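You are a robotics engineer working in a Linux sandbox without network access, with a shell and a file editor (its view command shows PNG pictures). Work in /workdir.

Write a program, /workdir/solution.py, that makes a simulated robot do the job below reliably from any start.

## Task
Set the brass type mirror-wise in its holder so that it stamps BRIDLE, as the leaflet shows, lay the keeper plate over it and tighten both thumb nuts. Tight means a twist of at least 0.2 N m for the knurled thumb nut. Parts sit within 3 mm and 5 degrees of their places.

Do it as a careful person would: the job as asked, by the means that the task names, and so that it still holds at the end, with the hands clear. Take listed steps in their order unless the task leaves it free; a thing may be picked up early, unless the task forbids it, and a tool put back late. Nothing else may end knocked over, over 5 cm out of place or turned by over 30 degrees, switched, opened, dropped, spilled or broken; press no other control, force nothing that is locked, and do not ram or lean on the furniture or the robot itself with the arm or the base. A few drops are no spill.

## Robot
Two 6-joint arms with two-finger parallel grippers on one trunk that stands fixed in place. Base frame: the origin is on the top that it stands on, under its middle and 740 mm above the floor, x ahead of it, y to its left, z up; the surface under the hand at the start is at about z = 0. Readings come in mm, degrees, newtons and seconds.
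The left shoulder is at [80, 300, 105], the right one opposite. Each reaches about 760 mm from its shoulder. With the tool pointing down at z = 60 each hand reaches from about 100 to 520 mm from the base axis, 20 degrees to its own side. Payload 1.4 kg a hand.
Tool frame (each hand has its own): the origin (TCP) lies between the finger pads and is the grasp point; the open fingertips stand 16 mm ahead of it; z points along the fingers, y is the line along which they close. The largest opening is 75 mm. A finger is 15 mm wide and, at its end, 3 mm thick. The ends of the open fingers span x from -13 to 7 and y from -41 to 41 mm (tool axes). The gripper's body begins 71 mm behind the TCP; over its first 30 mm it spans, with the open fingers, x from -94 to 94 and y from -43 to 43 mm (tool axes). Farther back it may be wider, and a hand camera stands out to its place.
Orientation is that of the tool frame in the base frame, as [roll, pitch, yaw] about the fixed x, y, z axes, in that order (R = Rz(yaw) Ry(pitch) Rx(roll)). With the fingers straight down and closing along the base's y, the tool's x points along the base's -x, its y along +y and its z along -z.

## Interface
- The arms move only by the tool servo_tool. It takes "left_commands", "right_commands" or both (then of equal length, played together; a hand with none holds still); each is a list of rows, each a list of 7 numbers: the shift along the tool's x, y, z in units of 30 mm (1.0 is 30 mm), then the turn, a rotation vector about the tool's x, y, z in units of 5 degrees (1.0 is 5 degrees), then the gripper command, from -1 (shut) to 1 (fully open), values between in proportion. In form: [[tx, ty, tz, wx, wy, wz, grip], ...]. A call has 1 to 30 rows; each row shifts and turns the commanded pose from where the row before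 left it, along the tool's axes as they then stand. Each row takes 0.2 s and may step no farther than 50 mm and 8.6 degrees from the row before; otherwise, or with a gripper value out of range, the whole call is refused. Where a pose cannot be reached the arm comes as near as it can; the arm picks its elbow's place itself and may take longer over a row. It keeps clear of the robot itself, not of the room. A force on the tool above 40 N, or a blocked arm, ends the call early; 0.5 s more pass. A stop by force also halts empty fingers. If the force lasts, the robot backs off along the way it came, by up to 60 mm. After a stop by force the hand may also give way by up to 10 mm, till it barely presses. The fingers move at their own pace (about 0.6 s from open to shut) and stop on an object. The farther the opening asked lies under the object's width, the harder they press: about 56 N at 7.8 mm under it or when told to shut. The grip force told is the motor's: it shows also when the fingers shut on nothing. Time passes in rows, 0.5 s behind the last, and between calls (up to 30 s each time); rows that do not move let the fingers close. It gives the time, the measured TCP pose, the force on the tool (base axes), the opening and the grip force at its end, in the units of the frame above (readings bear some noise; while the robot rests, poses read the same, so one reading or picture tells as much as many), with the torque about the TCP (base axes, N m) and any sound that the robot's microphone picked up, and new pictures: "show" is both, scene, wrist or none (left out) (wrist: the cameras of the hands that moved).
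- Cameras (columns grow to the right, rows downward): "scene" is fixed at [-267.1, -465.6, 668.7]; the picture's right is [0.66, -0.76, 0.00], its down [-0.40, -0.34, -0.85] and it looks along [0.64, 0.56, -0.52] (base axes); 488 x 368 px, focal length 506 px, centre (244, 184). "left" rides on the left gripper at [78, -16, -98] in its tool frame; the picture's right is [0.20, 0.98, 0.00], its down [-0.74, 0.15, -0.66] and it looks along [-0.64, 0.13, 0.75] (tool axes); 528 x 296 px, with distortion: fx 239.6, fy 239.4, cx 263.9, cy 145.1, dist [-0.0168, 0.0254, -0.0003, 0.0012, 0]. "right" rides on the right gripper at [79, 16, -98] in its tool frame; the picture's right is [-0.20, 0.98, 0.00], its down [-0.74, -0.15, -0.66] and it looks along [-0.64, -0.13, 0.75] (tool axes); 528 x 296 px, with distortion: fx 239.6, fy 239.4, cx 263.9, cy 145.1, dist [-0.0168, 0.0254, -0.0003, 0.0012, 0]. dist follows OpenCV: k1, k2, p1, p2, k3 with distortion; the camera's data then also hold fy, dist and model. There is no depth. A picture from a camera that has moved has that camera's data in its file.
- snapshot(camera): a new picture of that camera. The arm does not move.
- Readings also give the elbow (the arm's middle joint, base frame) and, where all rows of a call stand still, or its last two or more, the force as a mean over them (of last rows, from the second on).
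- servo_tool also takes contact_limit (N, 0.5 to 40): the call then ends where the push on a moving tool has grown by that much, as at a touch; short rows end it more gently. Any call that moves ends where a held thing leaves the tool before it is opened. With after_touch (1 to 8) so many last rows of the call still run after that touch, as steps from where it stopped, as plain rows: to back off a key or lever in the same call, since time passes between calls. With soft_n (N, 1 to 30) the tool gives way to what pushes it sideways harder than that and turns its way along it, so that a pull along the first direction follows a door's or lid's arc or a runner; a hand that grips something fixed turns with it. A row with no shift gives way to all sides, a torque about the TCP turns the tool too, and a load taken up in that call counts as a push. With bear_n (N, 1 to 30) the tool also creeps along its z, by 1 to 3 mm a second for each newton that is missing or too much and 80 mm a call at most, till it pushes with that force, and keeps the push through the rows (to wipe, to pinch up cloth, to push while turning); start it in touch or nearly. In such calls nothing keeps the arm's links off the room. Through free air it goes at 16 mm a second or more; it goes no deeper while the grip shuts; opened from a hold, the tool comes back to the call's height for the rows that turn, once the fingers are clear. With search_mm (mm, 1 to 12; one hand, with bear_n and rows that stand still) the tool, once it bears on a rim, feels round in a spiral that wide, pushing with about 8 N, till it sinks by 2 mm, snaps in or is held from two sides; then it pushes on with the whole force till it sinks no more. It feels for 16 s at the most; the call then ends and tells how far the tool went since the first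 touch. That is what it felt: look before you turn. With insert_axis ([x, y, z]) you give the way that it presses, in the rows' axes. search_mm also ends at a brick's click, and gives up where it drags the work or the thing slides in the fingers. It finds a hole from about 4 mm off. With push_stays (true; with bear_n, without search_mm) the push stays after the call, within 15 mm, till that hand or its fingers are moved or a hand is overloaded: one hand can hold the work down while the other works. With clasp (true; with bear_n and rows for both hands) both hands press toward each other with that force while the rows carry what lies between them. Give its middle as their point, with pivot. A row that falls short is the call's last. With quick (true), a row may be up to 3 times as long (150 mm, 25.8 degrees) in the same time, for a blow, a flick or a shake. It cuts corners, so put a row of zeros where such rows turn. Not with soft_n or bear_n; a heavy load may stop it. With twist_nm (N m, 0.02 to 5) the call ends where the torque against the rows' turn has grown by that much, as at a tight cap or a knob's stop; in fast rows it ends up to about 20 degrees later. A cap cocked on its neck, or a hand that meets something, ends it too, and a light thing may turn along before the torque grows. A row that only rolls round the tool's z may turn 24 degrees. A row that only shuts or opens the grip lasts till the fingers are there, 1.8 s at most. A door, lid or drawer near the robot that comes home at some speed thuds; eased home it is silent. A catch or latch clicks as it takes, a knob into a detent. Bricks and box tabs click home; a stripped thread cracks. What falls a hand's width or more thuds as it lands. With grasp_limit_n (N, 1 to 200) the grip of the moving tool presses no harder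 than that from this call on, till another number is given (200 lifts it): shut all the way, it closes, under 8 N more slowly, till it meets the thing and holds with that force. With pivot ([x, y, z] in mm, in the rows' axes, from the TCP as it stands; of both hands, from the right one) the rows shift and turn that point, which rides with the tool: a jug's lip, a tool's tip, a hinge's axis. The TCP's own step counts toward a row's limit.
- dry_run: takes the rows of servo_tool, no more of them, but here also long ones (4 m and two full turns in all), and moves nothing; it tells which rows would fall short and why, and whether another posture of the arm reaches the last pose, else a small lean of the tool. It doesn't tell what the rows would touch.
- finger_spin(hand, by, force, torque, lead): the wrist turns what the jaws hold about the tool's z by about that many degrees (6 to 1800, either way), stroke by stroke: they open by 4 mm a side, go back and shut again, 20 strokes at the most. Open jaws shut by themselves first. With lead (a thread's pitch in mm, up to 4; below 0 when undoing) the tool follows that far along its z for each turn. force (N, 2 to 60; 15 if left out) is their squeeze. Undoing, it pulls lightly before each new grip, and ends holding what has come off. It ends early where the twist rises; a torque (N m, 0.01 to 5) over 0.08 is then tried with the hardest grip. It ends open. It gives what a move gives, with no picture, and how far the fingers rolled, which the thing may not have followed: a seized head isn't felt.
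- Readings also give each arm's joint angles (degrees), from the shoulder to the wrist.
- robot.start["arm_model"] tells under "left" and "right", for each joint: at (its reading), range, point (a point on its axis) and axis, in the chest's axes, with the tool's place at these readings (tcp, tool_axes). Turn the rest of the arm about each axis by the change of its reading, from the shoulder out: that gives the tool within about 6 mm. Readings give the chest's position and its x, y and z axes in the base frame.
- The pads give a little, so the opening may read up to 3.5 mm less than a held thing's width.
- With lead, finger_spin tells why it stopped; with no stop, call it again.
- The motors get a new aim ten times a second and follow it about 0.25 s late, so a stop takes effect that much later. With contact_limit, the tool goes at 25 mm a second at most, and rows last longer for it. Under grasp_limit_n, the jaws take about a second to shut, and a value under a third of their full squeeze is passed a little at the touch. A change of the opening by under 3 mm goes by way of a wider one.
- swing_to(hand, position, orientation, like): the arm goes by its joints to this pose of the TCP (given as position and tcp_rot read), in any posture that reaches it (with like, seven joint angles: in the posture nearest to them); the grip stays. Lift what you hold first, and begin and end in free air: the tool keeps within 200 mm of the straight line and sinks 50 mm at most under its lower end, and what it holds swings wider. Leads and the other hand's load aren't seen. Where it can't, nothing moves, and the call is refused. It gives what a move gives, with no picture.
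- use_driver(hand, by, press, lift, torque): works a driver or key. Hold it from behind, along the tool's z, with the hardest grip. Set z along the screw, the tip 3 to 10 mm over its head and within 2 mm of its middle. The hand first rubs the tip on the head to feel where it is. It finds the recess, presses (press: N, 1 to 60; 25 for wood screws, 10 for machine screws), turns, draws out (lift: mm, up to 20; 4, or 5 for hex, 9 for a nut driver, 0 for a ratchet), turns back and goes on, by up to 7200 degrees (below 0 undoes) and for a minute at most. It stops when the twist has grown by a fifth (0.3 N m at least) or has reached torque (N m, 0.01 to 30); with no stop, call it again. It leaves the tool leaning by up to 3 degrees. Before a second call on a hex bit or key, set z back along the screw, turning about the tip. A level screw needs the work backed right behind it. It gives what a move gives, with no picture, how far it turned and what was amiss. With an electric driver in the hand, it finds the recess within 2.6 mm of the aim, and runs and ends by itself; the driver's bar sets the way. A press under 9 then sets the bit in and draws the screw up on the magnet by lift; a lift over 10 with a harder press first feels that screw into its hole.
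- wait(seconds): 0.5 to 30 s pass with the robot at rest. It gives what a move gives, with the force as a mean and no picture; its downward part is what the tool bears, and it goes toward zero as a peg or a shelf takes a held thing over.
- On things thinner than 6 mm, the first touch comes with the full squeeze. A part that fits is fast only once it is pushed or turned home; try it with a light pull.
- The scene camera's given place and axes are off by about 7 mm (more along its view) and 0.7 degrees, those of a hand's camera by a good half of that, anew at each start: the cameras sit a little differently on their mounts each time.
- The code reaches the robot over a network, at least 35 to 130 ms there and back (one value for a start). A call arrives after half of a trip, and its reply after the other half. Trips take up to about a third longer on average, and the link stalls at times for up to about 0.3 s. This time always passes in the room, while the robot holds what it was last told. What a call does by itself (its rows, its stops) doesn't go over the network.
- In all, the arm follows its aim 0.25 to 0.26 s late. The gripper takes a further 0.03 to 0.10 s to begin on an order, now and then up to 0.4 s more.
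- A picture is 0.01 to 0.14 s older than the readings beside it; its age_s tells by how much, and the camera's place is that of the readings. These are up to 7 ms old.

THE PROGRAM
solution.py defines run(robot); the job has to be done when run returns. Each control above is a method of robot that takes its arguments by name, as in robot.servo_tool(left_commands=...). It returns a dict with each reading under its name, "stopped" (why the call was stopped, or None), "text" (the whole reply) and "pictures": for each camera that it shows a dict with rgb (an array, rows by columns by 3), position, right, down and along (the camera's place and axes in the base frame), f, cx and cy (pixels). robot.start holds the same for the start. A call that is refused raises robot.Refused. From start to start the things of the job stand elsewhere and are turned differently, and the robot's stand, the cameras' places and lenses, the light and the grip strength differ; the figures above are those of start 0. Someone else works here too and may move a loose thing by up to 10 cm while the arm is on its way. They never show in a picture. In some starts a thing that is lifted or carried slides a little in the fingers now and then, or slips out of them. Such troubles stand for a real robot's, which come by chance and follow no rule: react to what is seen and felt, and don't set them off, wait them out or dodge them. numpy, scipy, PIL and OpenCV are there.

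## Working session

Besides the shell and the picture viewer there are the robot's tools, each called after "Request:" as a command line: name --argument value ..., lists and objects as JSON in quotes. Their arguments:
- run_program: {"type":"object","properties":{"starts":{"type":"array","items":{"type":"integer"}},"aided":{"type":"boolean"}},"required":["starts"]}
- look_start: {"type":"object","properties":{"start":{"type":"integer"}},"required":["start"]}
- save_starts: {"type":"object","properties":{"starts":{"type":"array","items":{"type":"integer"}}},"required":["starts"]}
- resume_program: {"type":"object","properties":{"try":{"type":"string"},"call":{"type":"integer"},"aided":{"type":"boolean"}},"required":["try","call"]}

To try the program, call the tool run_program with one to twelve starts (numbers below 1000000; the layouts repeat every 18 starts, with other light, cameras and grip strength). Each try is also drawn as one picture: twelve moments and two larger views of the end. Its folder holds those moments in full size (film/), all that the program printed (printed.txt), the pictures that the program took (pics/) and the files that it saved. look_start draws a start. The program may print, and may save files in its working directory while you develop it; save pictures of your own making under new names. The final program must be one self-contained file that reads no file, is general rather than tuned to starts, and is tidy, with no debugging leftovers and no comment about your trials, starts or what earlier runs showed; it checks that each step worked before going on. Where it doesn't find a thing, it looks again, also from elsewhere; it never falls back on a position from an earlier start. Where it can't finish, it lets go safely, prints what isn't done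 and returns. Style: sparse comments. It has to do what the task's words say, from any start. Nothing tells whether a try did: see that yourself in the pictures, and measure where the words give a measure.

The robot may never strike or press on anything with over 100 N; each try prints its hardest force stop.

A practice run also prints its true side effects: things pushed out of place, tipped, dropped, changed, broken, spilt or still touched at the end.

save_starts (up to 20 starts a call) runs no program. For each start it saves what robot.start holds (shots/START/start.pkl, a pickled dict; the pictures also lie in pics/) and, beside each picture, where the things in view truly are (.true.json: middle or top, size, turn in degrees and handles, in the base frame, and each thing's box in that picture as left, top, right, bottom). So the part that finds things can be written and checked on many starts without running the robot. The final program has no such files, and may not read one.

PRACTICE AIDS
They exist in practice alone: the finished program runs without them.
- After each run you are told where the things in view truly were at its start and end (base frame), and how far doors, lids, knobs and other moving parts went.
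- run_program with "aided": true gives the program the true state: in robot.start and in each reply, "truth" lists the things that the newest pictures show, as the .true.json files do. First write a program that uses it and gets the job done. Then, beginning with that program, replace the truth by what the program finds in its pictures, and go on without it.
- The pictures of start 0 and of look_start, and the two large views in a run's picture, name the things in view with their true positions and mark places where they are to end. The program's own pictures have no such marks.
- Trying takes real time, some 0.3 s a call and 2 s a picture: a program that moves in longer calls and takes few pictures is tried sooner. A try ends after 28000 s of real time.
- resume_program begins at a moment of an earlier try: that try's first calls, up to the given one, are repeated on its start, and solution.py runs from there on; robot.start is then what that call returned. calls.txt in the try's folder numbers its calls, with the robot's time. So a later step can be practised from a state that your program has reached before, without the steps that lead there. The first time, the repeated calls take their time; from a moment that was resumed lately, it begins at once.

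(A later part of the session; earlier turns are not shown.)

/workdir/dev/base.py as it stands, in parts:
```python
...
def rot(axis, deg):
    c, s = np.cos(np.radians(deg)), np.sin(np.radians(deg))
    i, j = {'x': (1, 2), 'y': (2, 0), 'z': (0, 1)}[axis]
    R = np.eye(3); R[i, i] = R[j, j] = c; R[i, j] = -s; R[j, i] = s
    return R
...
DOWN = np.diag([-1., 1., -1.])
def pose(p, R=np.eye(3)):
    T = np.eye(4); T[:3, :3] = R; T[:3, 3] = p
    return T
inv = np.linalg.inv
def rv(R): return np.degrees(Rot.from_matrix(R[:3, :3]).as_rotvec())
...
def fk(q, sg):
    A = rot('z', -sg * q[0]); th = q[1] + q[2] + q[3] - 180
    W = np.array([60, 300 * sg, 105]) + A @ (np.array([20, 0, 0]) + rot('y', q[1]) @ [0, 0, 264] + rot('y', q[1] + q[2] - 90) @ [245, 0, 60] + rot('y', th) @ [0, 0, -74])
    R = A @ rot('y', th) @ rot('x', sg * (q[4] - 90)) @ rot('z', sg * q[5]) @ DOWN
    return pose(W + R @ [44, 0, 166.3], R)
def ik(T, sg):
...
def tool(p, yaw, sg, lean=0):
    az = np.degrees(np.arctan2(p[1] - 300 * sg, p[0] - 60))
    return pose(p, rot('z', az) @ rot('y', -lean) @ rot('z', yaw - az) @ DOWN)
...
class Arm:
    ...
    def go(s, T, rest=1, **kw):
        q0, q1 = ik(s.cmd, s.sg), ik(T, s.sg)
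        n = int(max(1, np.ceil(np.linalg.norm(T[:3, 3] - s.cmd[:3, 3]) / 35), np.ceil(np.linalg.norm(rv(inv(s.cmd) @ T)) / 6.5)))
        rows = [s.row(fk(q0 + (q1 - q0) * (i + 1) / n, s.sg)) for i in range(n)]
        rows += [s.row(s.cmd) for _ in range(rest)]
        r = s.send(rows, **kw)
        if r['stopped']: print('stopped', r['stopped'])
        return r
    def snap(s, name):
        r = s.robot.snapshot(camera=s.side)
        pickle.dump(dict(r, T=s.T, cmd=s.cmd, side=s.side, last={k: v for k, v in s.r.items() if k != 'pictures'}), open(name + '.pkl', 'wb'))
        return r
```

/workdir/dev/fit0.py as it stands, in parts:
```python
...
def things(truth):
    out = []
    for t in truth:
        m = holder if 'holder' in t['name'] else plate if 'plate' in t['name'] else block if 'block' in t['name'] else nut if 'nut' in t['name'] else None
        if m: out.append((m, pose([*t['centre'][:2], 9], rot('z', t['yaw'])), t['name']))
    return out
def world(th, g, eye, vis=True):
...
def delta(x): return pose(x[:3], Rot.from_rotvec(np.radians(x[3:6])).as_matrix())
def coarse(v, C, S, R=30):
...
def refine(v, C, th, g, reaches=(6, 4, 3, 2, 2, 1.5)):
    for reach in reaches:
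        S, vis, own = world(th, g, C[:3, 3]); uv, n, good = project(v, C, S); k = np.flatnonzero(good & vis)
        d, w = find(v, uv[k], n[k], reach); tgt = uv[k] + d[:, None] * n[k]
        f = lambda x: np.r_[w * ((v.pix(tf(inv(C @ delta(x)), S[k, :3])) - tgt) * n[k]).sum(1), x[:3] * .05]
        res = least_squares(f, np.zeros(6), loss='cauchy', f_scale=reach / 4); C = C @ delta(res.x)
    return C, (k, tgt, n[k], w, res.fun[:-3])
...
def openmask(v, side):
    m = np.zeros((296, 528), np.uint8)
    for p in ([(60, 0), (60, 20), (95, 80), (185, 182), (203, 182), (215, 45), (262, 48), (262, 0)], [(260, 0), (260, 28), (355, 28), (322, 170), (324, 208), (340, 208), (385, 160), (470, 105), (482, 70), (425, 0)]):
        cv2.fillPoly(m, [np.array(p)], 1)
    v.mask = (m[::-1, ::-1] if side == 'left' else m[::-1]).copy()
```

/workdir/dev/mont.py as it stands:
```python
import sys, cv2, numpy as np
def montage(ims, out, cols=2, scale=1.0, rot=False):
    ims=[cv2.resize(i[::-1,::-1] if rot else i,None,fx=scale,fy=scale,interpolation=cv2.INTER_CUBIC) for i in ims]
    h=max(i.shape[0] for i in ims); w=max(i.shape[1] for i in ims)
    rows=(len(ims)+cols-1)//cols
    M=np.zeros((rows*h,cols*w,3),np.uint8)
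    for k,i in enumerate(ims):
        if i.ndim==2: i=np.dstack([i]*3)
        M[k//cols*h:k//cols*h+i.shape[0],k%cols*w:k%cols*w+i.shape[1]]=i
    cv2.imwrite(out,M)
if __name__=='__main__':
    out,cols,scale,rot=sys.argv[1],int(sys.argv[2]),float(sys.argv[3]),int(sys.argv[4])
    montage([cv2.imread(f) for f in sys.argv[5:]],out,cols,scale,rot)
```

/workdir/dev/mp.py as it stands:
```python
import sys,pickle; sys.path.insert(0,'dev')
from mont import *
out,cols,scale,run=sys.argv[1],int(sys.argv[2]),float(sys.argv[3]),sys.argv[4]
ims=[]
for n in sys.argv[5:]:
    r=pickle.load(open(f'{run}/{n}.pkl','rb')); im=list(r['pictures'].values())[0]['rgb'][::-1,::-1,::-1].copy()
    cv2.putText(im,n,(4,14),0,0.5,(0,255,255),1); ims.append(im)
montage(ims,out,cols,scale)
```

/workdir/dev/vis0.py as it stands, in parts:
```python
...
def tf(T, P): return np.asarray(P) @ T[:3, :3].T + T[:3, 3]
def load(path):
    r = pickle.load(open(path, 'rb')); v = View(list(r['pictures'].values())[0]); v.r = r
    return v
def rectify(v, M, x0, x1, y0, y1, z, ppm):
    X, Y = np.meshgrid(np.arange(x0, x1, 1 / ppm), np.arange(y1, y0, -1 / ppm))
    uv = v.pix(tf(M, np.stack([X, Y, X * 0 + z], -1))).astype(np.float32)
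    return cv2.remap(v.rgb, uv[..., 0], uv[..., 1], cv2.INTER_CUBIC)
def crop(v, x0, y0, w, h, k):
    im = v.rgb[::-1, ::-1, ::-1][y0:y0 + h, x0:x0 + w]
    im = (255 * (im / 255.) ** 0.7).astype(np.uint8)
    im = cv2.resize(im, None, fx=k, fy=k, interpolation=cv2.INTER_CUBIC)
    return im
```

```bash
cd /workdir/dev; cat > t4.py <<'E'
from fit0 import *
cams, g, dob = pickle.load(open('/workdir/dev/cams0.pkl', 'rb'))
ids = list(range(23))
V = {i: load(f'/workdir/runs/004_start0/v{i:02d}.pkl') for i in range(25)}
X0 = np.array([[0.2036, -0.7388, -0.6424, 78.5], [0.9791, 0.1536, 0.1337, -16.3], [-0.0001, -0.6562, 0.7546, -98.1], [0.0, 0.0, 0.0, 1.0]])
Q = {i: ik(V[i].r['T'], 1) for i in V}; Q[-1] = np.array([0.39, 25.62, 76.07, 79.02, 89.6, 0.41])
ids = list(range(20))
for i in ids:
    Tt = cams[i] @ inv(X0); print(i, Q[i].round(0), ik(Tt, 1) - Q[i], np.sign(Q[i] - Q[i - 1]).astype(int), Tt[:3, 3] - V[i].r['T'][:3, 3])
def run(use):
    def model(x, i):
        q = Q[i]; r2 = np.sin(np.radians(q[1])); r3 = np.cos(np.radians(q[1] + q[2] - 90 - 14))
        dq = x[:6] + [0, x[12] * (r2 + .5 * r3), x[13] * r3, 0, 0, 0]
        if 'gain' in use: dq = dq + x[14:20] * (q - [25, 25, 80, 70, 90, 0]) / 57
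        if 'lash' in use: dq = dq + x[20:26] * np.clip((q - Q[i - 1]) / 1.5, -1, 1)
        B = pose([60, 300, 0]) @ delta(np.r_[x[26:29] * ('base' in use), x[29:31] * ('tilt' in use), 0]) @ pose([-60, -300, 0])
        return B @ fk(q + dq, 1) @ X0 @ delta(x[6:12])
    def res(x):
        o = []
        for i in ids:
            D = inv(cams[i]) @ model(x, i); o += [*D[:3, 3], *(rv(D) * 2.5)]
        return np.r_[o, x[:6] / 6, x[6:9] / 6, x[9:12] / 1, x[12:26] / 3, x[26:29] / 20, x[29:] / 4]
    r = least_squares(res, np.zeros(31), loss='soft_l1'); x = r.x
    print(use, 'rms', r.fun[:6 * len(ids)].reshape(-1, 6).std(0), '\n  off', x[:6], 'mount', x[6:12], 'sag', x[12:14], '\n  gain', x[14:20], 'lash', x[20:26], 'base', x[26:])
for use in (['gain'], ['lash'], ['base'], ['base', 'tilt'], ['base', 'lash'], ['base', 'tilt', 'lash', 'gain']): run(use)
E
python3 t4.py
```

```text
0 [21. 39. 55. 82. 89. 21.] [-0.08  4.86 -7.7   5.57  0.73 -2.23] [ 1  1 -1  1 -1  1] [ 3.75  3.19 -1.3 ]
1 [ 28.  41.  54.  83.  90. -17.] [-0.1   3.79 -5.95  4.71  0.66 -2.16] [ 1  1 -1  1  1 -1] [ 2.75  3.35 -0.69]
2 [ 33.  35.  64.  81.  90. -57.] [-0.19  2.46 -3.3   3.29  0.7  -2.23] [ 1 -1  1 -1 -1 -1] [ 2.19  3.6  -1.36]
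3 [ 25.  27.  81.  72.  90. -65.] [ 0.11  1.92 -2.41  2.72  0.42 -2.13] [-1 -1  1 -1  1 -1] [ 0.7   1.   -0.77]
4 [ 38.  42.  58.  79.  90. -52.] [-0.16  2.5  -3.55  3.26  0.65 -2.37] [ 1  1 -1  1 -1  1] [ 2.68  3.19 -1.77]
5 [ 34.  25.  83.  73.  90. -96.] [-0.11  1.51 -1.53  2.49  0.43 -2.44] [-1 -1  1 -1  1 -1] [-0.91  2.77 -2.51]
6 [17. 33. 69. 77. 90. 61.] [-0.11  3.87 -5.65  4.53  0.81 -2.44] [-1  1 -1  1  1  1] [ 2.33  3.54 -1.64]
7 [ 16.  23.  84.  73.  90. 100.] [-0.37  2.92 -3.72  3.68  0.68 -2.67] [-1 -1  1 -1 -1  1] [-0.29  4.32 -2.56]
8 [ 26.  29.  80.  72.  90. 111.] [-0.86  2.77 -3.83  3.95  0.78 -2.96] [ 1  1 -1 -1 -1  1] [ 1.21  7.94 -2.66]
9 [ 6. 21. 91. 68. 90. 91.] [-0.25  2.83 -3.48  3.33  0.56 -2.44] [-1 -1  1 -1  1 -1] [-0.19  3.24 -2.04]
10 [13. 36. 67. 76. 90. 14.] [ 0.04  3.74 -5.64  4.36  0.6  -2.01] [ 1  1 -1  1 -1 -1] [ 3.4   2.26 -0.4 ]
11 [29. 49. 46. 83. 90. 29.] [-0.17  4.61 -7.96  5.54  0.97 -2.45] [ 1  1 -1  1 -1  1] [ 3.34  4.75 -1.09]
12 [ 22.   9. 101.  71.  90.  22.] [ 0.11  2.64 -2.71  2.4   0.84 -2.19] [-1 -1  1 -1  1 -1] [ 2.81  2.64 -0.11]
13 [ 13.  -1. 116.  66.  90.  73.] [-0.42  2.63 -2.28  1.87  0.62 -2.78] [-1 -1  1 -1  1  1] [ 1.74  4.02 -1.21]
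14 [ 38.   4. 109.  68.  90. -51.] [-0.38  1.53 -1.18  1.68  0.69 -2.44] [ 1  1 -1  1 -1 -1] [ 2.7   4.06 -0.54]
15 [ 25.  -4. 121.  63.  90. -65.] [ 0.15  1.56 -1.11  1.57  0.37 -2.1 ] [-1 -1  1 -1  1 -1] [ 0.36  1.1  -0.48]
16 [ 46.  13. 103.  64.  90. -44.] [-0.57  1.53 -1.22  1.82  0.86 -2.72] [ 1  1 -1  1 -1  1] [ 4.15  5.65 -1.26]
17 [18. 23. 88. 68. 90. 17.] [ 0.21  2.88 -3.79  3.05  0.77 -2.13] [-1  1 -1  1  1  1] [ 3.77  1.49 -0.01]
18 [35. 37. 68. 74. 90. 35.] [-0.35  3.5  -5.11  4.14  1.18 -2.51] [ 1  1 -1  1 -1  1] [ 5.18  5.43 -1.66]
19 [49. 22. 91. 68. 90. 48.] [-0.81  2.58 -2.81  3.05  1.36 -2.98] [ 1 -1  1 -1 -1  1] [ 6.31  8.31 -2.49]
['gain'] rms [1.07 1.08 0.65 0.47 0.45 0.74] 
  off [-0.35  2.85 -0.31 -0.05  0.53 -2.39] mount [-2.23  9.17 -7.66 -0.18  0.08  0.32] sag [-0.51  0.12] 
  gain [-1.32  0.47  1.32  4.7  -0.57  0.15] lash [0. 0. 0. 0. 0. 0.] base [0. 0. 0. 0. 0.]
['lash'] rms [1.26 1.67 0.93 0.77 0.65 0.6 ] 
  off [-0.38  3.63 -0.32  0.22  0.57 -2.4 ] mount [-2.24  8.77 -8.2  -0.18  0.07  0.32] sag [-1.29  0.09] 
  gain [-0.  0. -0. -0.  0. -0.] lash [-0.17  0.17  0.34  0.24 -0.44 -0.07] base [0. 0. 0. 0. 0.]
['base'] rms [0.45 0.7  0.55 0.44 0.4  0.3 ] 
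  off [ 0.09 -0.69  0.36  2.51  0.54 -1.94] mount [-2.15  1.41  1.39 -0.21  0.05  0.27] sag [ 0.49 -0.13] 
  gain [-0. -0. -0. -0.  0. -0.] lash [-0.  0.  0.  0.  0. -0.] base [10.79 -1.71 -2.96  0.    0.  ]
['base', 'tilt'] rms [0.47 0.53 0.48 0.34 0.27 0.23] 
  off [ 0.08  0.12  0.31  2.53  0.23 -1.97] mount [-2.09  1.13  1.59 -0.31  0.03  0.25] sag [0.49 0.04] 
  gain [-0.  0. -0. -0.  0.  0.] lash [-0.  0. -0. -0.  0. -0.] base [13.33 -1.46 -3.05 -0.09 -0.95]
['base', 'lash'] rms [0.39 0.61 0.5  0.4  0.32 0.27] 
  off [ 0.21 -0.35  0.32  2.35  0.54 -1.83] mount [-2.18  1.71  1.07 -0.19  0.05  0.27] sag [ 0.35 -0.15] 
  gain [-0.  0. -0.  0.  0. -0.] lash [-0.09 -0.01  0.02 -0.03 -0.39 -0.02] base [10.35 -0.68 -2.44  0.    0.  ]
['base', 'tilt', 'lash', 'gain'] rms [0.38 0.37 0.33 0.29 0.23 0.15] 
  off [ 0.2   0.02  0.56  1.91  0.19 -1.85] mount [-2.09  1.22  1.32 -0.29  0.04  0.26] sag [ 0.93 -0.03] 
  gain [ 0.16 -0.46  0.15  1.18  0.01  0.  ] lash [-0.12 -0.01  0.02 -0.05 -0.   -0.04] base [12.47 -0.09 -0.25 -0.03 -0.9 ]
```

```bash
cd /workdir; cat dev/base.py > solution.py; cat >> solution.py <<'E'
def run(robot):
    L = Arm(robot, 'left'); R = Arm(robot, 'right')
    for A, p in ((L, [250, 330, 110]), (R, [230, -100, 110])):
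        A.go(tool(p, 0, A.sg))
        for i, g in enumerate((1, .5, 0, -.5, -1)):
            A.grip = g; A.go(A.cmd, rest=5); A.snap(f'{A.side[0]}{i}'); print(A.r[A.side + '_gripper_width'])
        A.grip = 1
    R.go(pose([300, -190, 170], rot('z', 80) @ rot('y', -38) @ DOWN)); R.grip = -1; R.go(R.cmd, rest=4)
    for i, (p, yaw) in enumerate((([330, 30, 110], 0), ([330, 30, 110], -90), ([330, 50, 110], 60), ([250, 30, 150], 0), ([250, 0, 150], -90), ([250, 0, 150], -160))):
        T = tool(p, yaw, 1); print(ik(T, 1), ik(R.cmd, -1))
        L.go(T); R.r = L.r; r = R.snap(f'g{i}'); pickle.dump(L.T, open(f'gT{i}.pkl', 'wb'))
E
python3 -c "
exec(open('dev/base.py').read())
print(ik(pose([300, -190, 170], rot('z', 80) @ rot('y', -38) @ DOWN),-1))
for p, yaw in (([330, 30, 110], 0), ([330, 30, 110], -90), ([330, 50, 110], 60), ([250, 30, 150], 0), ([250, 0, 150], -90), ([250, 0, 150], -160)): print(ik(tool(p,yaw,1),1))
"
```

```text
[ 10.75 -12.46 107.86  69.13  54.85 -64.33]
[40.69 32.79 65.66 81.55 90.   40.69]
[ 49.31  32.79  65.66  81.55  90.   -40.69]
[35.97 19.6  84.93 75.47 90.   95.97]
[49.09 19.4  76.09 84.51 90.   49.09]
[ 61.09  28.63  62.87  88.5   90.   -28.91]
[ 64.74  17.26  78.95  83.8   90.   -95.26]
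```

Request:
run_program --starts '[0]' --aided true

```text
start 0: the program ran to its end; ended at 53 s after 36 calls; force stops 0; side effects: none; picture: runs/005_start0/film.png
truly, at the start (base frame, mm): brass letter b block middle [238.0, 26.0, 26.0], turned 53.0 degrees; brass letter r block middle [501.0, 318.0, 26.0], turned -38.0 degrees; brass letter i block middle [412.0, -124.0, 26.0], turned 80.0 degrees; brass letter d block middle [439.0, 458.0, 26.0], turned -64.0 degrees; brass letter l block middle [352.0, 51.0, 26.0], turned 85.0 degrees; brass letter e block middle [355.0, 187.0, 26.0], turned 27.0 degrees; slotted keeper plate middle [285.0, 185.0, 23.0], turned -90.0 degrees; knurled thumb nut middle [478.0, 207.0, 15.0], turned -5.0 degrees; knurled thumb nut middle [438.0, -254.0, 15.0], turned 26.0 degrees; brass letter t block middle [410.0, 370.0, 26.0], turned -97.0 degrees; steel type holder middle [415.0, 135.0, 28.0], turned -90.0 degrees; brass type work board middle [450.0, 135.0, 10.0], turned -90.0 degrees; brass letter h block middle [270.0, -170.0, 26.0], turned -84.0 degrees; brass letter p block middle [270.0, 440.0, 26.0], turned -95.0 degrees; brass type leaflet middle [629.0, 135.0, 142.0], turned -90.0 degrees
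truly, at the end (base frame, mm): brass letter b block middle [238.0, 26.0, 26.0], turned 53.0 degrees; brass letter r block middle [501.0, 318.0, 26.0], turned -38.0 degrees; brass letter i block middle [412.0, -124.0, 26.0], turned 80.0 degrees; brass letter d block middle [439.0, 458.0, 26.0], turned -64.0 degrees; brass letter l block middle [352.0, 51.0, 26.0], turned 85.0 degrees; brass letter e block middle [355.0, 187.0, 26.0], turned 27.0 degrees; slotted keeper plate middle [285.0, 185.0, 23.0], turned -90.0 degrees; knurled thumb nut middle [478.0, 207.0, 15.0], turned -5.0 degrees; knurled thumb nut middle [438.0, -254.0, 15.0], turned 26.0 degrees; steel type holder middle [415.0, 135.0, 28.0], turned -90.0 degrees; brass type work board middle [450.0, 135.0, 10.0], turned -90.0 degrees; brass type leaflet middle [629.0, 135.0, 142.0], turned -90.0 degrees; brass letter t block middle [410.0, 370.0, 26.0], turned -97.0 degrees; brass letter p block middle [270.0, 440.0, 26.0], turned -95.0 degrees
74.9
55.8
38.1
19.0
0.0
74.9
56.0
37.7
19.0
0.0
[40.69 32.79 65.66 81.55 90.   40.69] [ 10.75 -12.46 107.86  69.13  54.85 -64.33]
[ 49.31  32.79  65.66  81.55  90.   -40.69] [ 10.75 -12.46 107.86  69.13  54.85 -64.33]
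[35.97 19.6  84.93 75.47 90.   95.97] [ 10.75 -12.46 107.86  69.13  54.85 -64.33]
[49.09 19.4  76.09 84.51 90.   49.09] [ 10.75 -12.46 107.86  69.13  54.85 -64.33]
[ 61.09  28.63  62.87  88.5   90.   -28.91] [ 10.75 -12.46 107.86  69.13  54.85 -64.33]
[ 64.74  17.26  78.95  83.8   90.   -95.26] [ 10.75 -12.46 107.86  69.13  54.85 -64.33]
```

```bash
cd /workdir; python3 dev/mp.py pics/m.png 3 1 runs/005_start0 g0 g1 g2 g3 g4 g5 l2 r0 r3
```

```text
(no output)
```

View /workdir/pics/m.png

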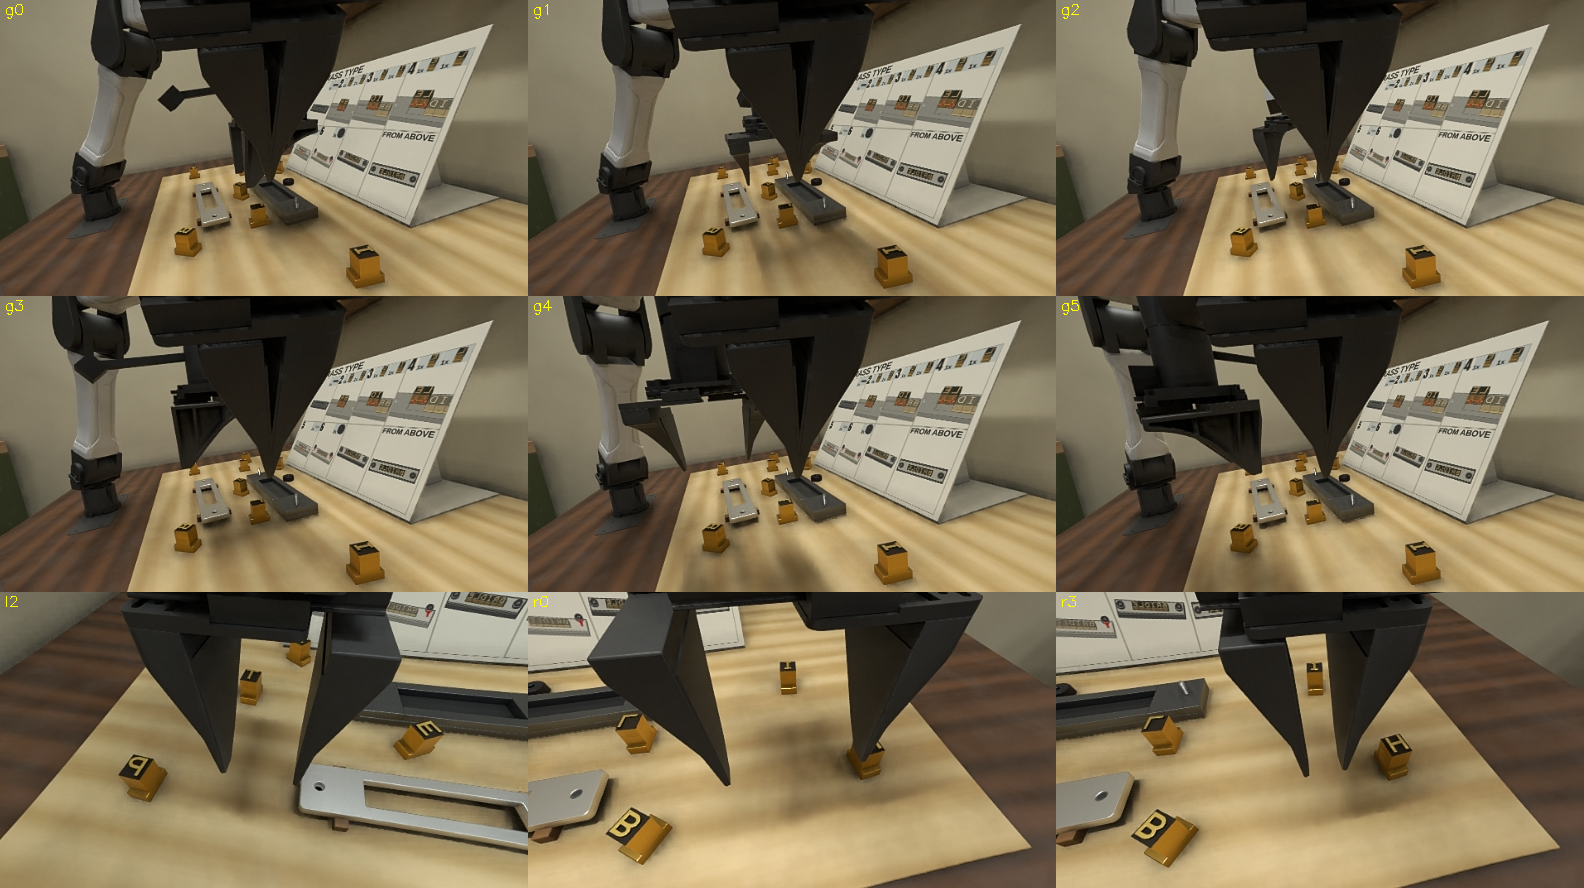

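```bash
cd /workdir/dev; python3 - <<'E'
from vis0 import *
R='/workdir/runs/005_start0/'
def grid(im,x0,y1,ppm,step=20):
    im=(255*(im[...,::-1]/255.)**.5).astype(np.uint8).copy()
    for x in range(-200,201,step):
        u=int((x-x0)*ppm); cv2.line(im,(u,0),(u,im.shape[0]),(0,255,255) if x==0 else (90,160,90),1); cv2.putText(im,str(x),(u+1,10),0,.35,(0,0,255))
    for y in range(-300,301,step):
        u=int((y1-y)*ppm); cv2.line(im,(0,u),(im.shape[1],u),(0,255,255) if y==0 else (90,160,90),1); cv2.putText(im,str(y),(0,u-1),0,.35,(0,0,255))
    return im
ims=[]
for i,Rm,z in ((5,np.array([[1,0,0],[0,0,1],[0,-1,0.]]),40),(3,np.array([[1,0,0],[0,0,1],[0,-1,0.]]),-40),(4,np.array([[0,0,1],[1,0,0],[0,-1,0.]]),-20)):
    v=load(R+f'g{i}.pkl'); T=pickle.load(open(R+f'gT{i}.pkl','rb'))
    print(tf(inv(T),v.T[:3,3]))
    M=inv(v.T)@T@pose([0,0,0],Rm)
    ims.append(grid(rectify(v,M,-130,110,-30,260,z,2.2),-130,260,2.2))
montage(ims,'/workdir/pics/m.png',3)
a=[crop(load(R+n+'.pkl'),x,110,130,100,4) for n,x in (('l0',130),('l0',280),('l4',200),('r0',140),('r0',280),('r2',190))]
montage(a,'/workdir/pics/m2.png',3)
E
```

```text
[-94.4  293.43 -51.77]
[  -8.58 -337.57  -49.75]
[-307.63   10.85  -45.61]
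```

View /workdir/pics/m.png

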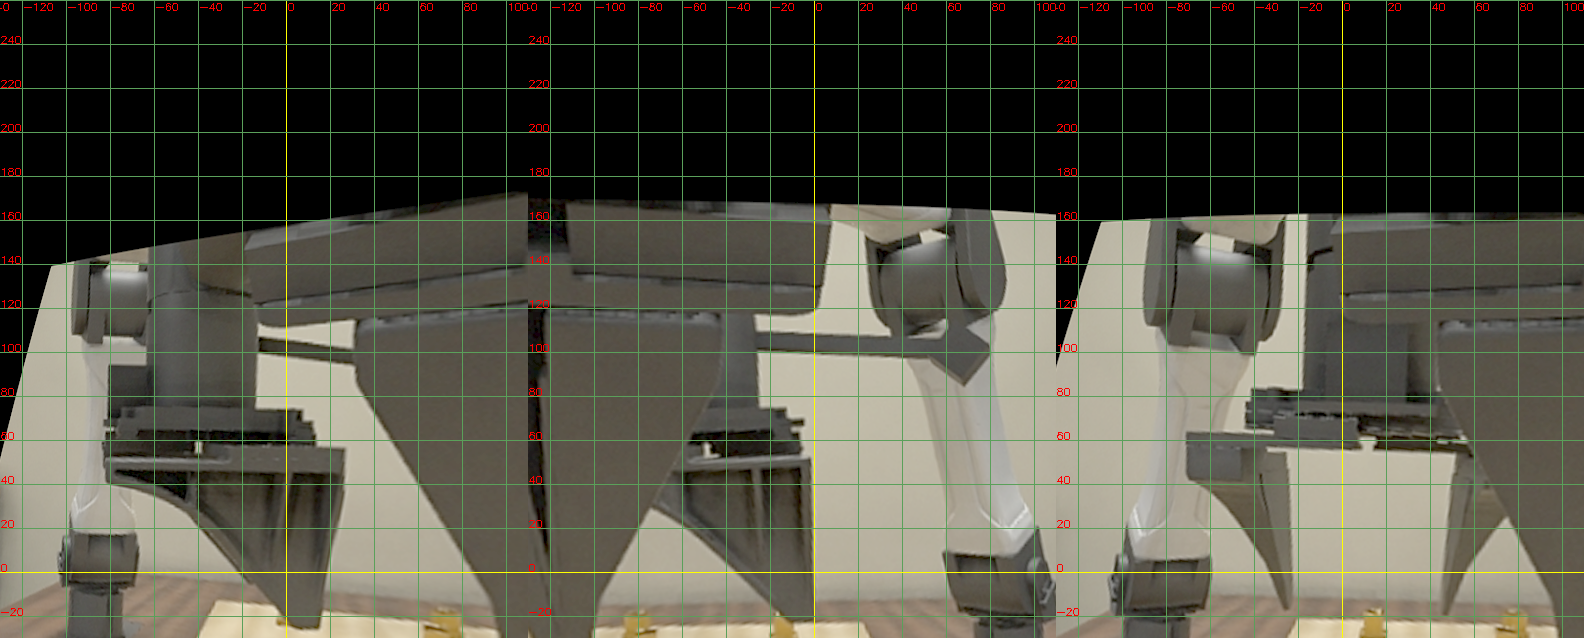

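View /workdir/pics/m2.png

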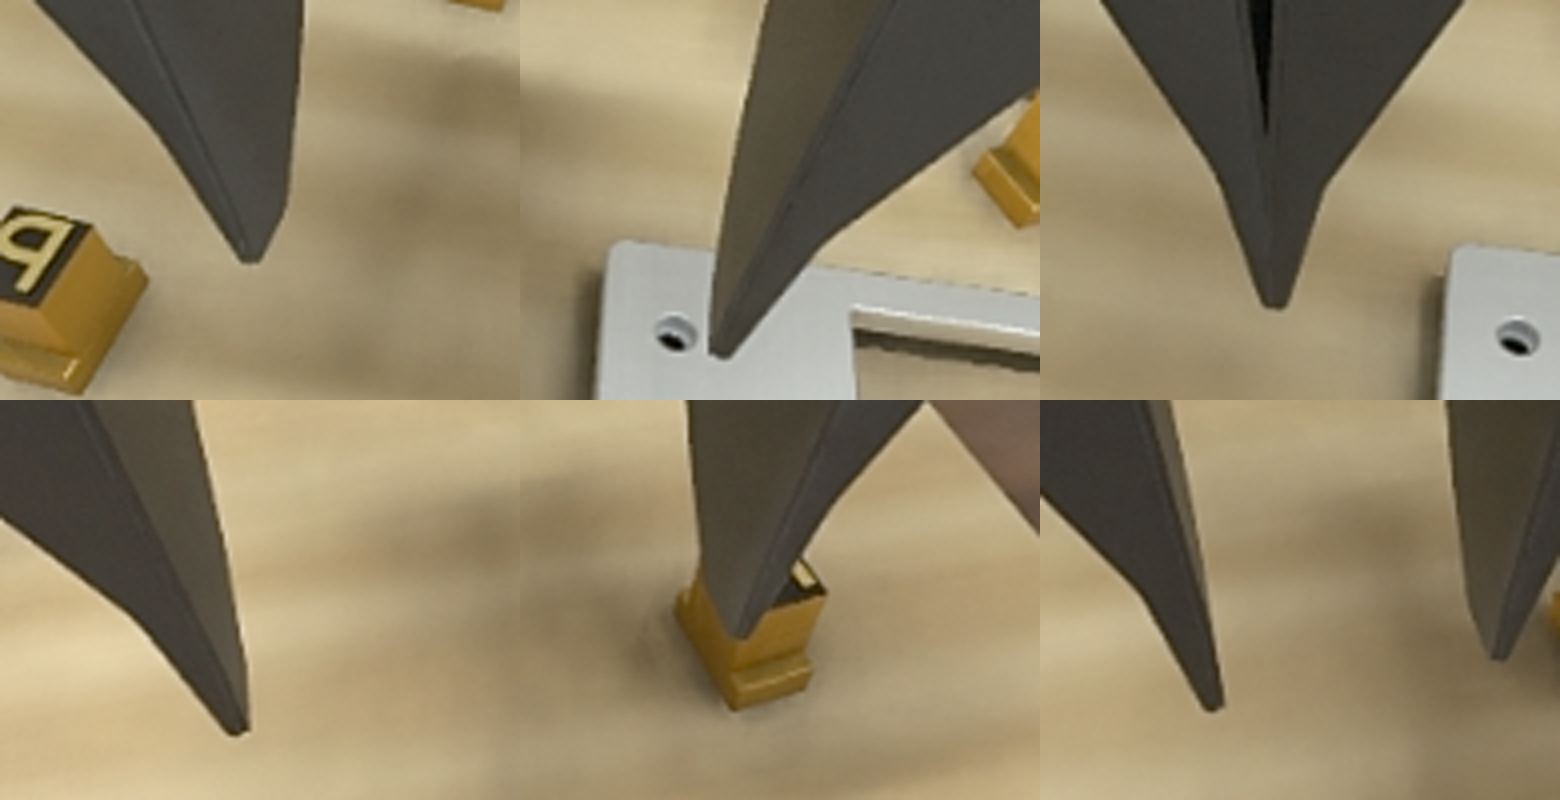

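```bash
cd /workdir/dev; python3 - <<'E'
from base import *
L,R=pickle.load(open('/workdir/runs/004_start0/log.pkl','rb'))
prev=None
for k,e in enumerate(L[25:58]):
    qc=ik(e['cmd'],1); q=ik(e['T'],1)
    if prev is not None: print(k,'dcmd',qc-prev[0],'dq',q-prev[1],'err',q-qc,e['r']['left_contact_force'],e['r']['time_s'])
    prev=qc,q
E
```

```text
1 dcmd [-0.07  0.2  -0.27  0.06  0.   -0.07] dq [-0.04  0.    0.02 -0.02  0.   -0.04] err [-0.15  0.45 -0.23  0.67  0.03  0.25] [0.4, 0.0, -1.0] 65.5
2 dcmd [-0.07  0.2  -0.27  0.07  0.   -0.07] dq [0. 0. 0. 0. 0. 0.] err [-0.09  0.25  0.04  0.6   0.03  0.32] [-0.2, -0.7, 0.2] 66.3
3 dcmd [-0.07  0.2  -0.27  0.07  0.   -0.07] dq [-0.01  0.08 -0.48  0.05 -0.06 -0.01] err [-0.03  0.12 -0.17  0.59 -0.02  0.37] [-0.2, -0.6, -0.7] 67.2
4 dcmd [-0.07  0.2  -0.27  0.07  0.   -0.07] dq [ 0.05  0.04  0.06 -0.19  0.04  0.05] err [ 0.09 -0.03  0.15  0.33  0.02  0.49] [-0.5, 0.8, 0.4] 68.0
5 dcmd [-0.07  0.2  -0.27  0.07  0.   -0.07] dq [-0.17  0.08 -0.06 -0.02  0.   -0.27] err [-0.01 -0.16  0.36  0.24  0.02  0.29] [-0.9, 0.5, 0.6] 68.8
6 dcmd [-0.07  0.2  -0.27  0.07  0.   -0.07] dq [-0.03  0.26 -0.57  0.18 -0.05 -0.03] err [ 0.02 -0.1   0.06  0.35 -0.03  0.32] [0.1, 0.5, -0.4] 69.6
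7 dcmd [-0.06  0.2  -0.27  0.07  0.   -0.06] dq [ 0.03  0.13 -0.08 -0.05 -0.    0.03] err [ 0.12 -0.18  0.25  0.24 -0.03  0.42] [-0.5, 0.0, 0.2] 70.4
8 dcmd [-0.06  0.2  -0.27  0.07  0.   -0.06] dq [-0.06  0.17 -0.37  0.01  0.08 -0.06] err [ 0.12 -0.21  0.16  0.18  0.05  0.42] [0.1, 0.6, -0.5] 71.2
9 dcmd [ 0.06 -0.2   0.27 -0.07  0.    0.06] dq [-0.08 -0.   -0.04  0.14 -0.04 -0.08] err [-0.02 -0.01 -0.15  0.39  0.01  0.28] [-1.2, -0.7, -0.3] 72.2
10 dcmd [ 0.06 -0.2   0.27 -0.07  0.    0.06] dq [ 0.   -0.02  0.23 -0.3   0.04 -0.1 ] err [-0.08  0.17 -0.19  0.15  0.05  0.12] [1.2, -0.8, 0.3] 73.0
11 dcmd [ 0.07 -0.2   0.27 -0.07  0.    0.07] dq [ 0.2  -0.14  0.52 -0.07 -0.03  0.01] err [0.06 0.24 0.06 0.15 0.02 0.06] [2.6, -1.0, 0.1] 73.8
12 dcmd [ 0.07 -0.2   0.27 -0.07  0.    0.07] dq [-0.15 -0.23  0.17  0.15 -0.04 -0.05] err [-0.16  0.21 -0.04  0.37 -0.02 -0.06] [1.0, -0.6, 0.8] 74.6
13 dcmd [ 0.07 -0.2   0.27 -0.07  0.    0.07] dq [ 0.22 -0.1   0.29 -0.06  0.05  0.13] err [ 0.    0.32 -0.02  0.38  0.03  0.  ] [0.8, 0.1, -0.3] 75.4
14 dcmd [ 0.07 -0.2   0.27 -0.07  0.    0.07] dq [ 0.01 -0.02  0.05 -0.03 -0.    0.01] err [-0.06  0.5  -0.24  0.41  0.03 -0.06] [0.8, -0.1, 0.7] 76.2
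15 dcmd [ 0.07 -0.2   0.27 -0.07  0.    0.07] dq [-0.06 -0.25  0.34 -0.08  0.   -0.06] err [-0.18  0.45 -0.17  0.39  0.03 -0.18] [0.2, 0.0, -0.2] 77.0
16 dcmd [ 0.07 -0.2   0.27 -0.06  0.    0.07] dq [ 0.16 -0.32  0.35 -0.13  0.04  0.16] err [-0.08  0.33 -0.09  0.33  0.07 -0.08] [1.2, -0.4, 0.2] 77.8
17 dcmd [-0.15 -0.09  0.12 -0.03  0.   -0.15] dq [-0.04  0.04  0.08 -0.03 -0.04 -0.04] err [ 0.03  0.46 -0.12  0.33  0.03  0.03] [1.1, -0.6, 0.4] 78.6
18 dcmd [-0.15 -0.09  0.12 -0.03  0.   -0.15] dq [-0.18 -0.14  0.21 -0.16  0.04  0.02] err [ 0.    0.41 -0.03  0.2   0.07  0.2 ] [0.6, -0.7, 0.8] 79.4
19 dcmd [-0.15 -0.09  0.12 -0.03  0.   -0.15] dq [-0.03 -0.03  0.11  0.01 -0.04 -0.13] err [ 0.12  0.47 -0.04  0.24  0.03  0.22] [0.8, 0.8, 0.7] 80.2
20 dcmd [-0.15 -0.09  0.12 -0.03  0.   -0.15] dq [-0.06 -0.14  0.16 -0.02  0.   -0.06] err [0.21 0.42 0.   0.25 0.03 0.31] [0.2, -0.7, 0.9] 81.0
21 dcmd [-0.15 -0.09  0.12 -0.03  0.   -0.15] dq [-0.27 -0.07  0.05 -0.07  0.04 -0.27] err [ 0.08  0.44 -0.07  0.21  0.07  0.18] [1.0, -1.1, 0.3] 81.9
22 dcmd [-0.15 -0.09  0.11 -0.03  0.   -0.15] dq [ 0.    0.07 -0.1   0.11 -0.04  0.  ] err [ 0.24  0.6  -0.28  0.35  0.03  0.34] [0.0, -0.7, 0.1] 82.7
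23 dcmd [-0.15 -0.09  0.11 -0.03  0.   -0.15] dq [-0.28 -0.12  0.05 -0.02  0.04 -0.28] err [ 0.11  0.56 -0.34  0.36  0.08  0.21] [0.1, -0.6, -0.6] 83.5
24 dcmd [-0.15 -0.09  0.11 -0.03  0.   -0.15] dq [-0.11 -0.22  0.38 -0.16  0.   -0.11] err [ 0.16  0.43 -0.08  0.22  0.08  0.26] [1.3, -0.9, -0.2] 84.3
25 dcmd [ 0.15  0.09 -0.11  0.03  0.    0.15] dq [ 0.06  0.09 -0.08 -0.02  0.   -0.04] err [ 0.07  0.44 -0.04  0.18  0.08  0.07] [0.4, -0.5, -0.4] 85.1
26 dcmd [ 0.15  0.09 -0.11  0.03  0.    0.15] dq [-0.01  0.01 -0.04  0.12 -0.04 -0.01] err [-0.1   0.37  0.03  0.27  0.04 -0.1 ] [0.2, 0.8, 0.6] 85.9
27 dcmd [ 0.15  0.09 -0.11  0.03  0.    0.15] dq [ 0.22 -0.09  0.1  -0.1   0.04  0.22] err [-0.03  0.19  0.25  0.15  0.08 -0.03] [0.5, 0.9, 0.3] 86.7
28 dcmd [ 0.15  0.09 -0.12  0.03  0.    0.15] dq [-0.01  0.02 -0.03  0.01  0.   -0.01] err [-0.19  0.12  0.33  0.13  0.08 -0.19] [-0.3, -0.4, -0.5] 87.5
29 dcmd [ 0.15  0.09 -0.12  0.03  0.    0.15] dq [ 0.12  0.03 -0.31  0.06 -0.01  0.12] err [-0.22  0.06  0.14  0.16  0.06 -0.22] [-0.6, 0.6, 0.1] 88.3
30 dcmd [ 0.15  0.09 -0.12  0.03  0.    0.15] dq [ 0.23  0.03 -0.26  0.01 -0.01  0.23] err [-0.13  0.   -0.01  0.14  0.05 -0.13] [0.8, 0.9, -1.2] 89.2
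31 dcmd [ 0.15  0.09 -0.12  0.03  0.    0.15] dq [ 0.11 -0.09  0.08 -0.12 -0.05  0.11] err [-0.17 -0.18  0.19 -0.01  0.   -0.17] [0.0, 0.3, 0.3] 90.0
32 dcmd [ 0.15  0.09 -0.12  0.03  0.    0.15] dq [ 0.05  0.09 -0.08  0.12  0.05  0.05] err [-0.27 -0.18  0.23  0.08  0.05 -0.27] [0.0, 1.0, -0.3] 90.8
```

```bash
cd /workdir/dev; cat > t5.py <<'E'
from fit0 import *
import json
th = things(json.load(open('/workdir/shots/0/pics/000_scene.true.json'))['things'])
cams, g, dob = pickle.load(open('/workdir/dev/cams0.pkl', 'rb'))
ims = []
for i, l in ((19, 'b'), (23, 'r'), (25, 'i'), (22, 'd'), (18, 'l'), (17, 'e'), (26, 'h'), (20, 'p'), (21, 't')):
    v = load(f'/workdir/runs/004_start0/v{i:02d}.pkl'); openmask(v, v.r['side'])
    t = [x for x in th if f'letter {l} ' in x[2]]
    if i in cams: C = cams[i]
    else:
        S, vis, own = world(t, g, v.T[:3, 3]); C = coarse(v, v.T, S[vis])
    C, _ = refine(v, C, t, g, (4, 3, 2, 1.5, 1.5))
    im = rectify(v, inv(C) @ t[0][1], -13, 13, -14, 14, 33.7, 12)[..., ::-1].copy()
    for x in range(-10, 11, 2):
        c = (0, 0, 255) if x == 0 else (255, 120, 0)
        for y in range(-10, 11, 2): cv2.circle(im, ((x + 13) * 12, (14 - y) * 12), 1, (0, 0, 255) if x == 0 or y == 0 else (255, 120, 0), -1)
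    ims.append(im)
montage(ims, '/workdir/pics/m.png', 5)
E
python3 t5.py
```

```text
(no output)
```

View /workdir/pics/m.png

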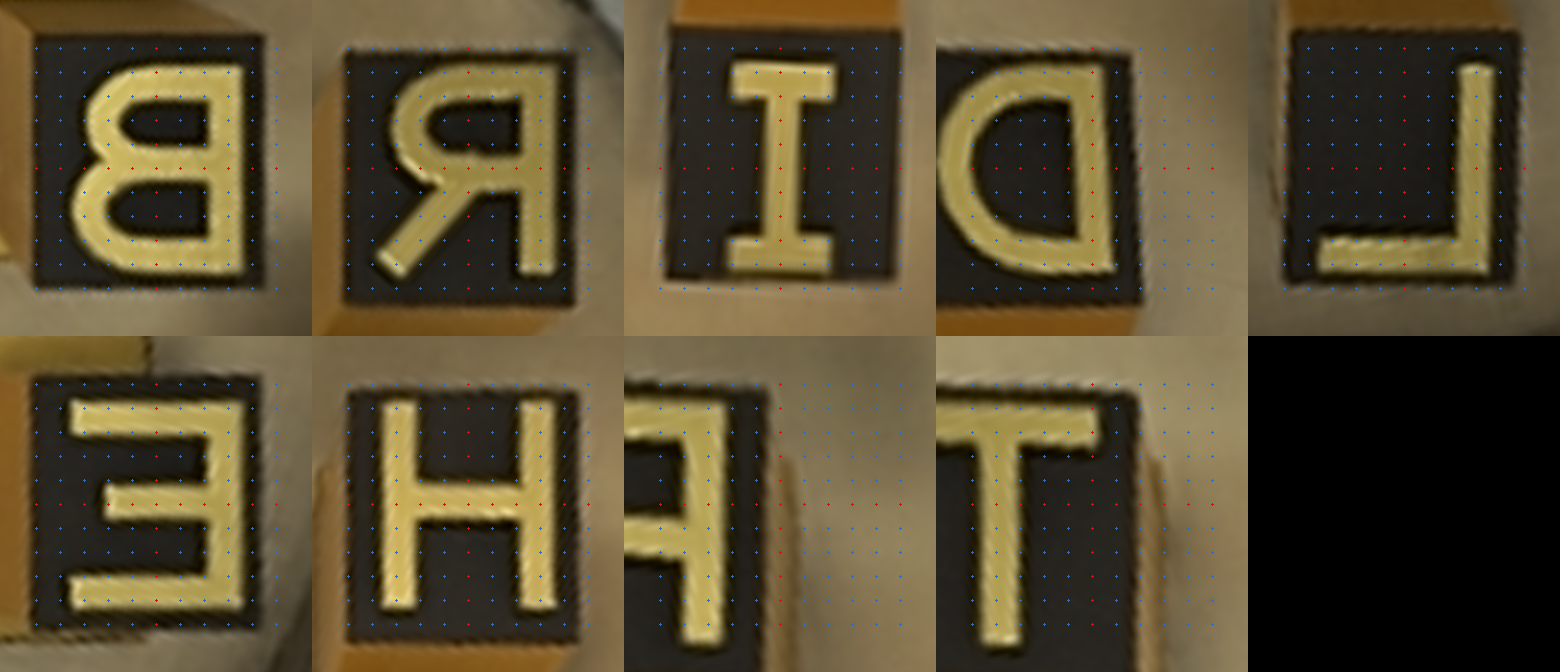

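```bash
cd /workdir/dev; python3 - <<'E'
from vis0 import *
ims=[]
for s in (1,2,3,4,5,7,8,9,10,11,13,14,15,16,17):
    d=pickle.load(open(f'/workdir/shots/{s}/start.pkl','rb'))
    im=d['pictures']['left']['rgb'][::-1,::-1,::-1].copy(); cv2.putText(im,str(s),(4,20),0,0.7,(0,255,255),2); ims.append(im)
d=pickle.load(open(f'/workdir/shots/9/start.pkl','rb')); ims.append(d['pictures']['scene']['rgb'][:296,:,::-1])
montage(ims,'/workdir/pics/m.png',4,0.72)
E
```

```text
(no output)
```

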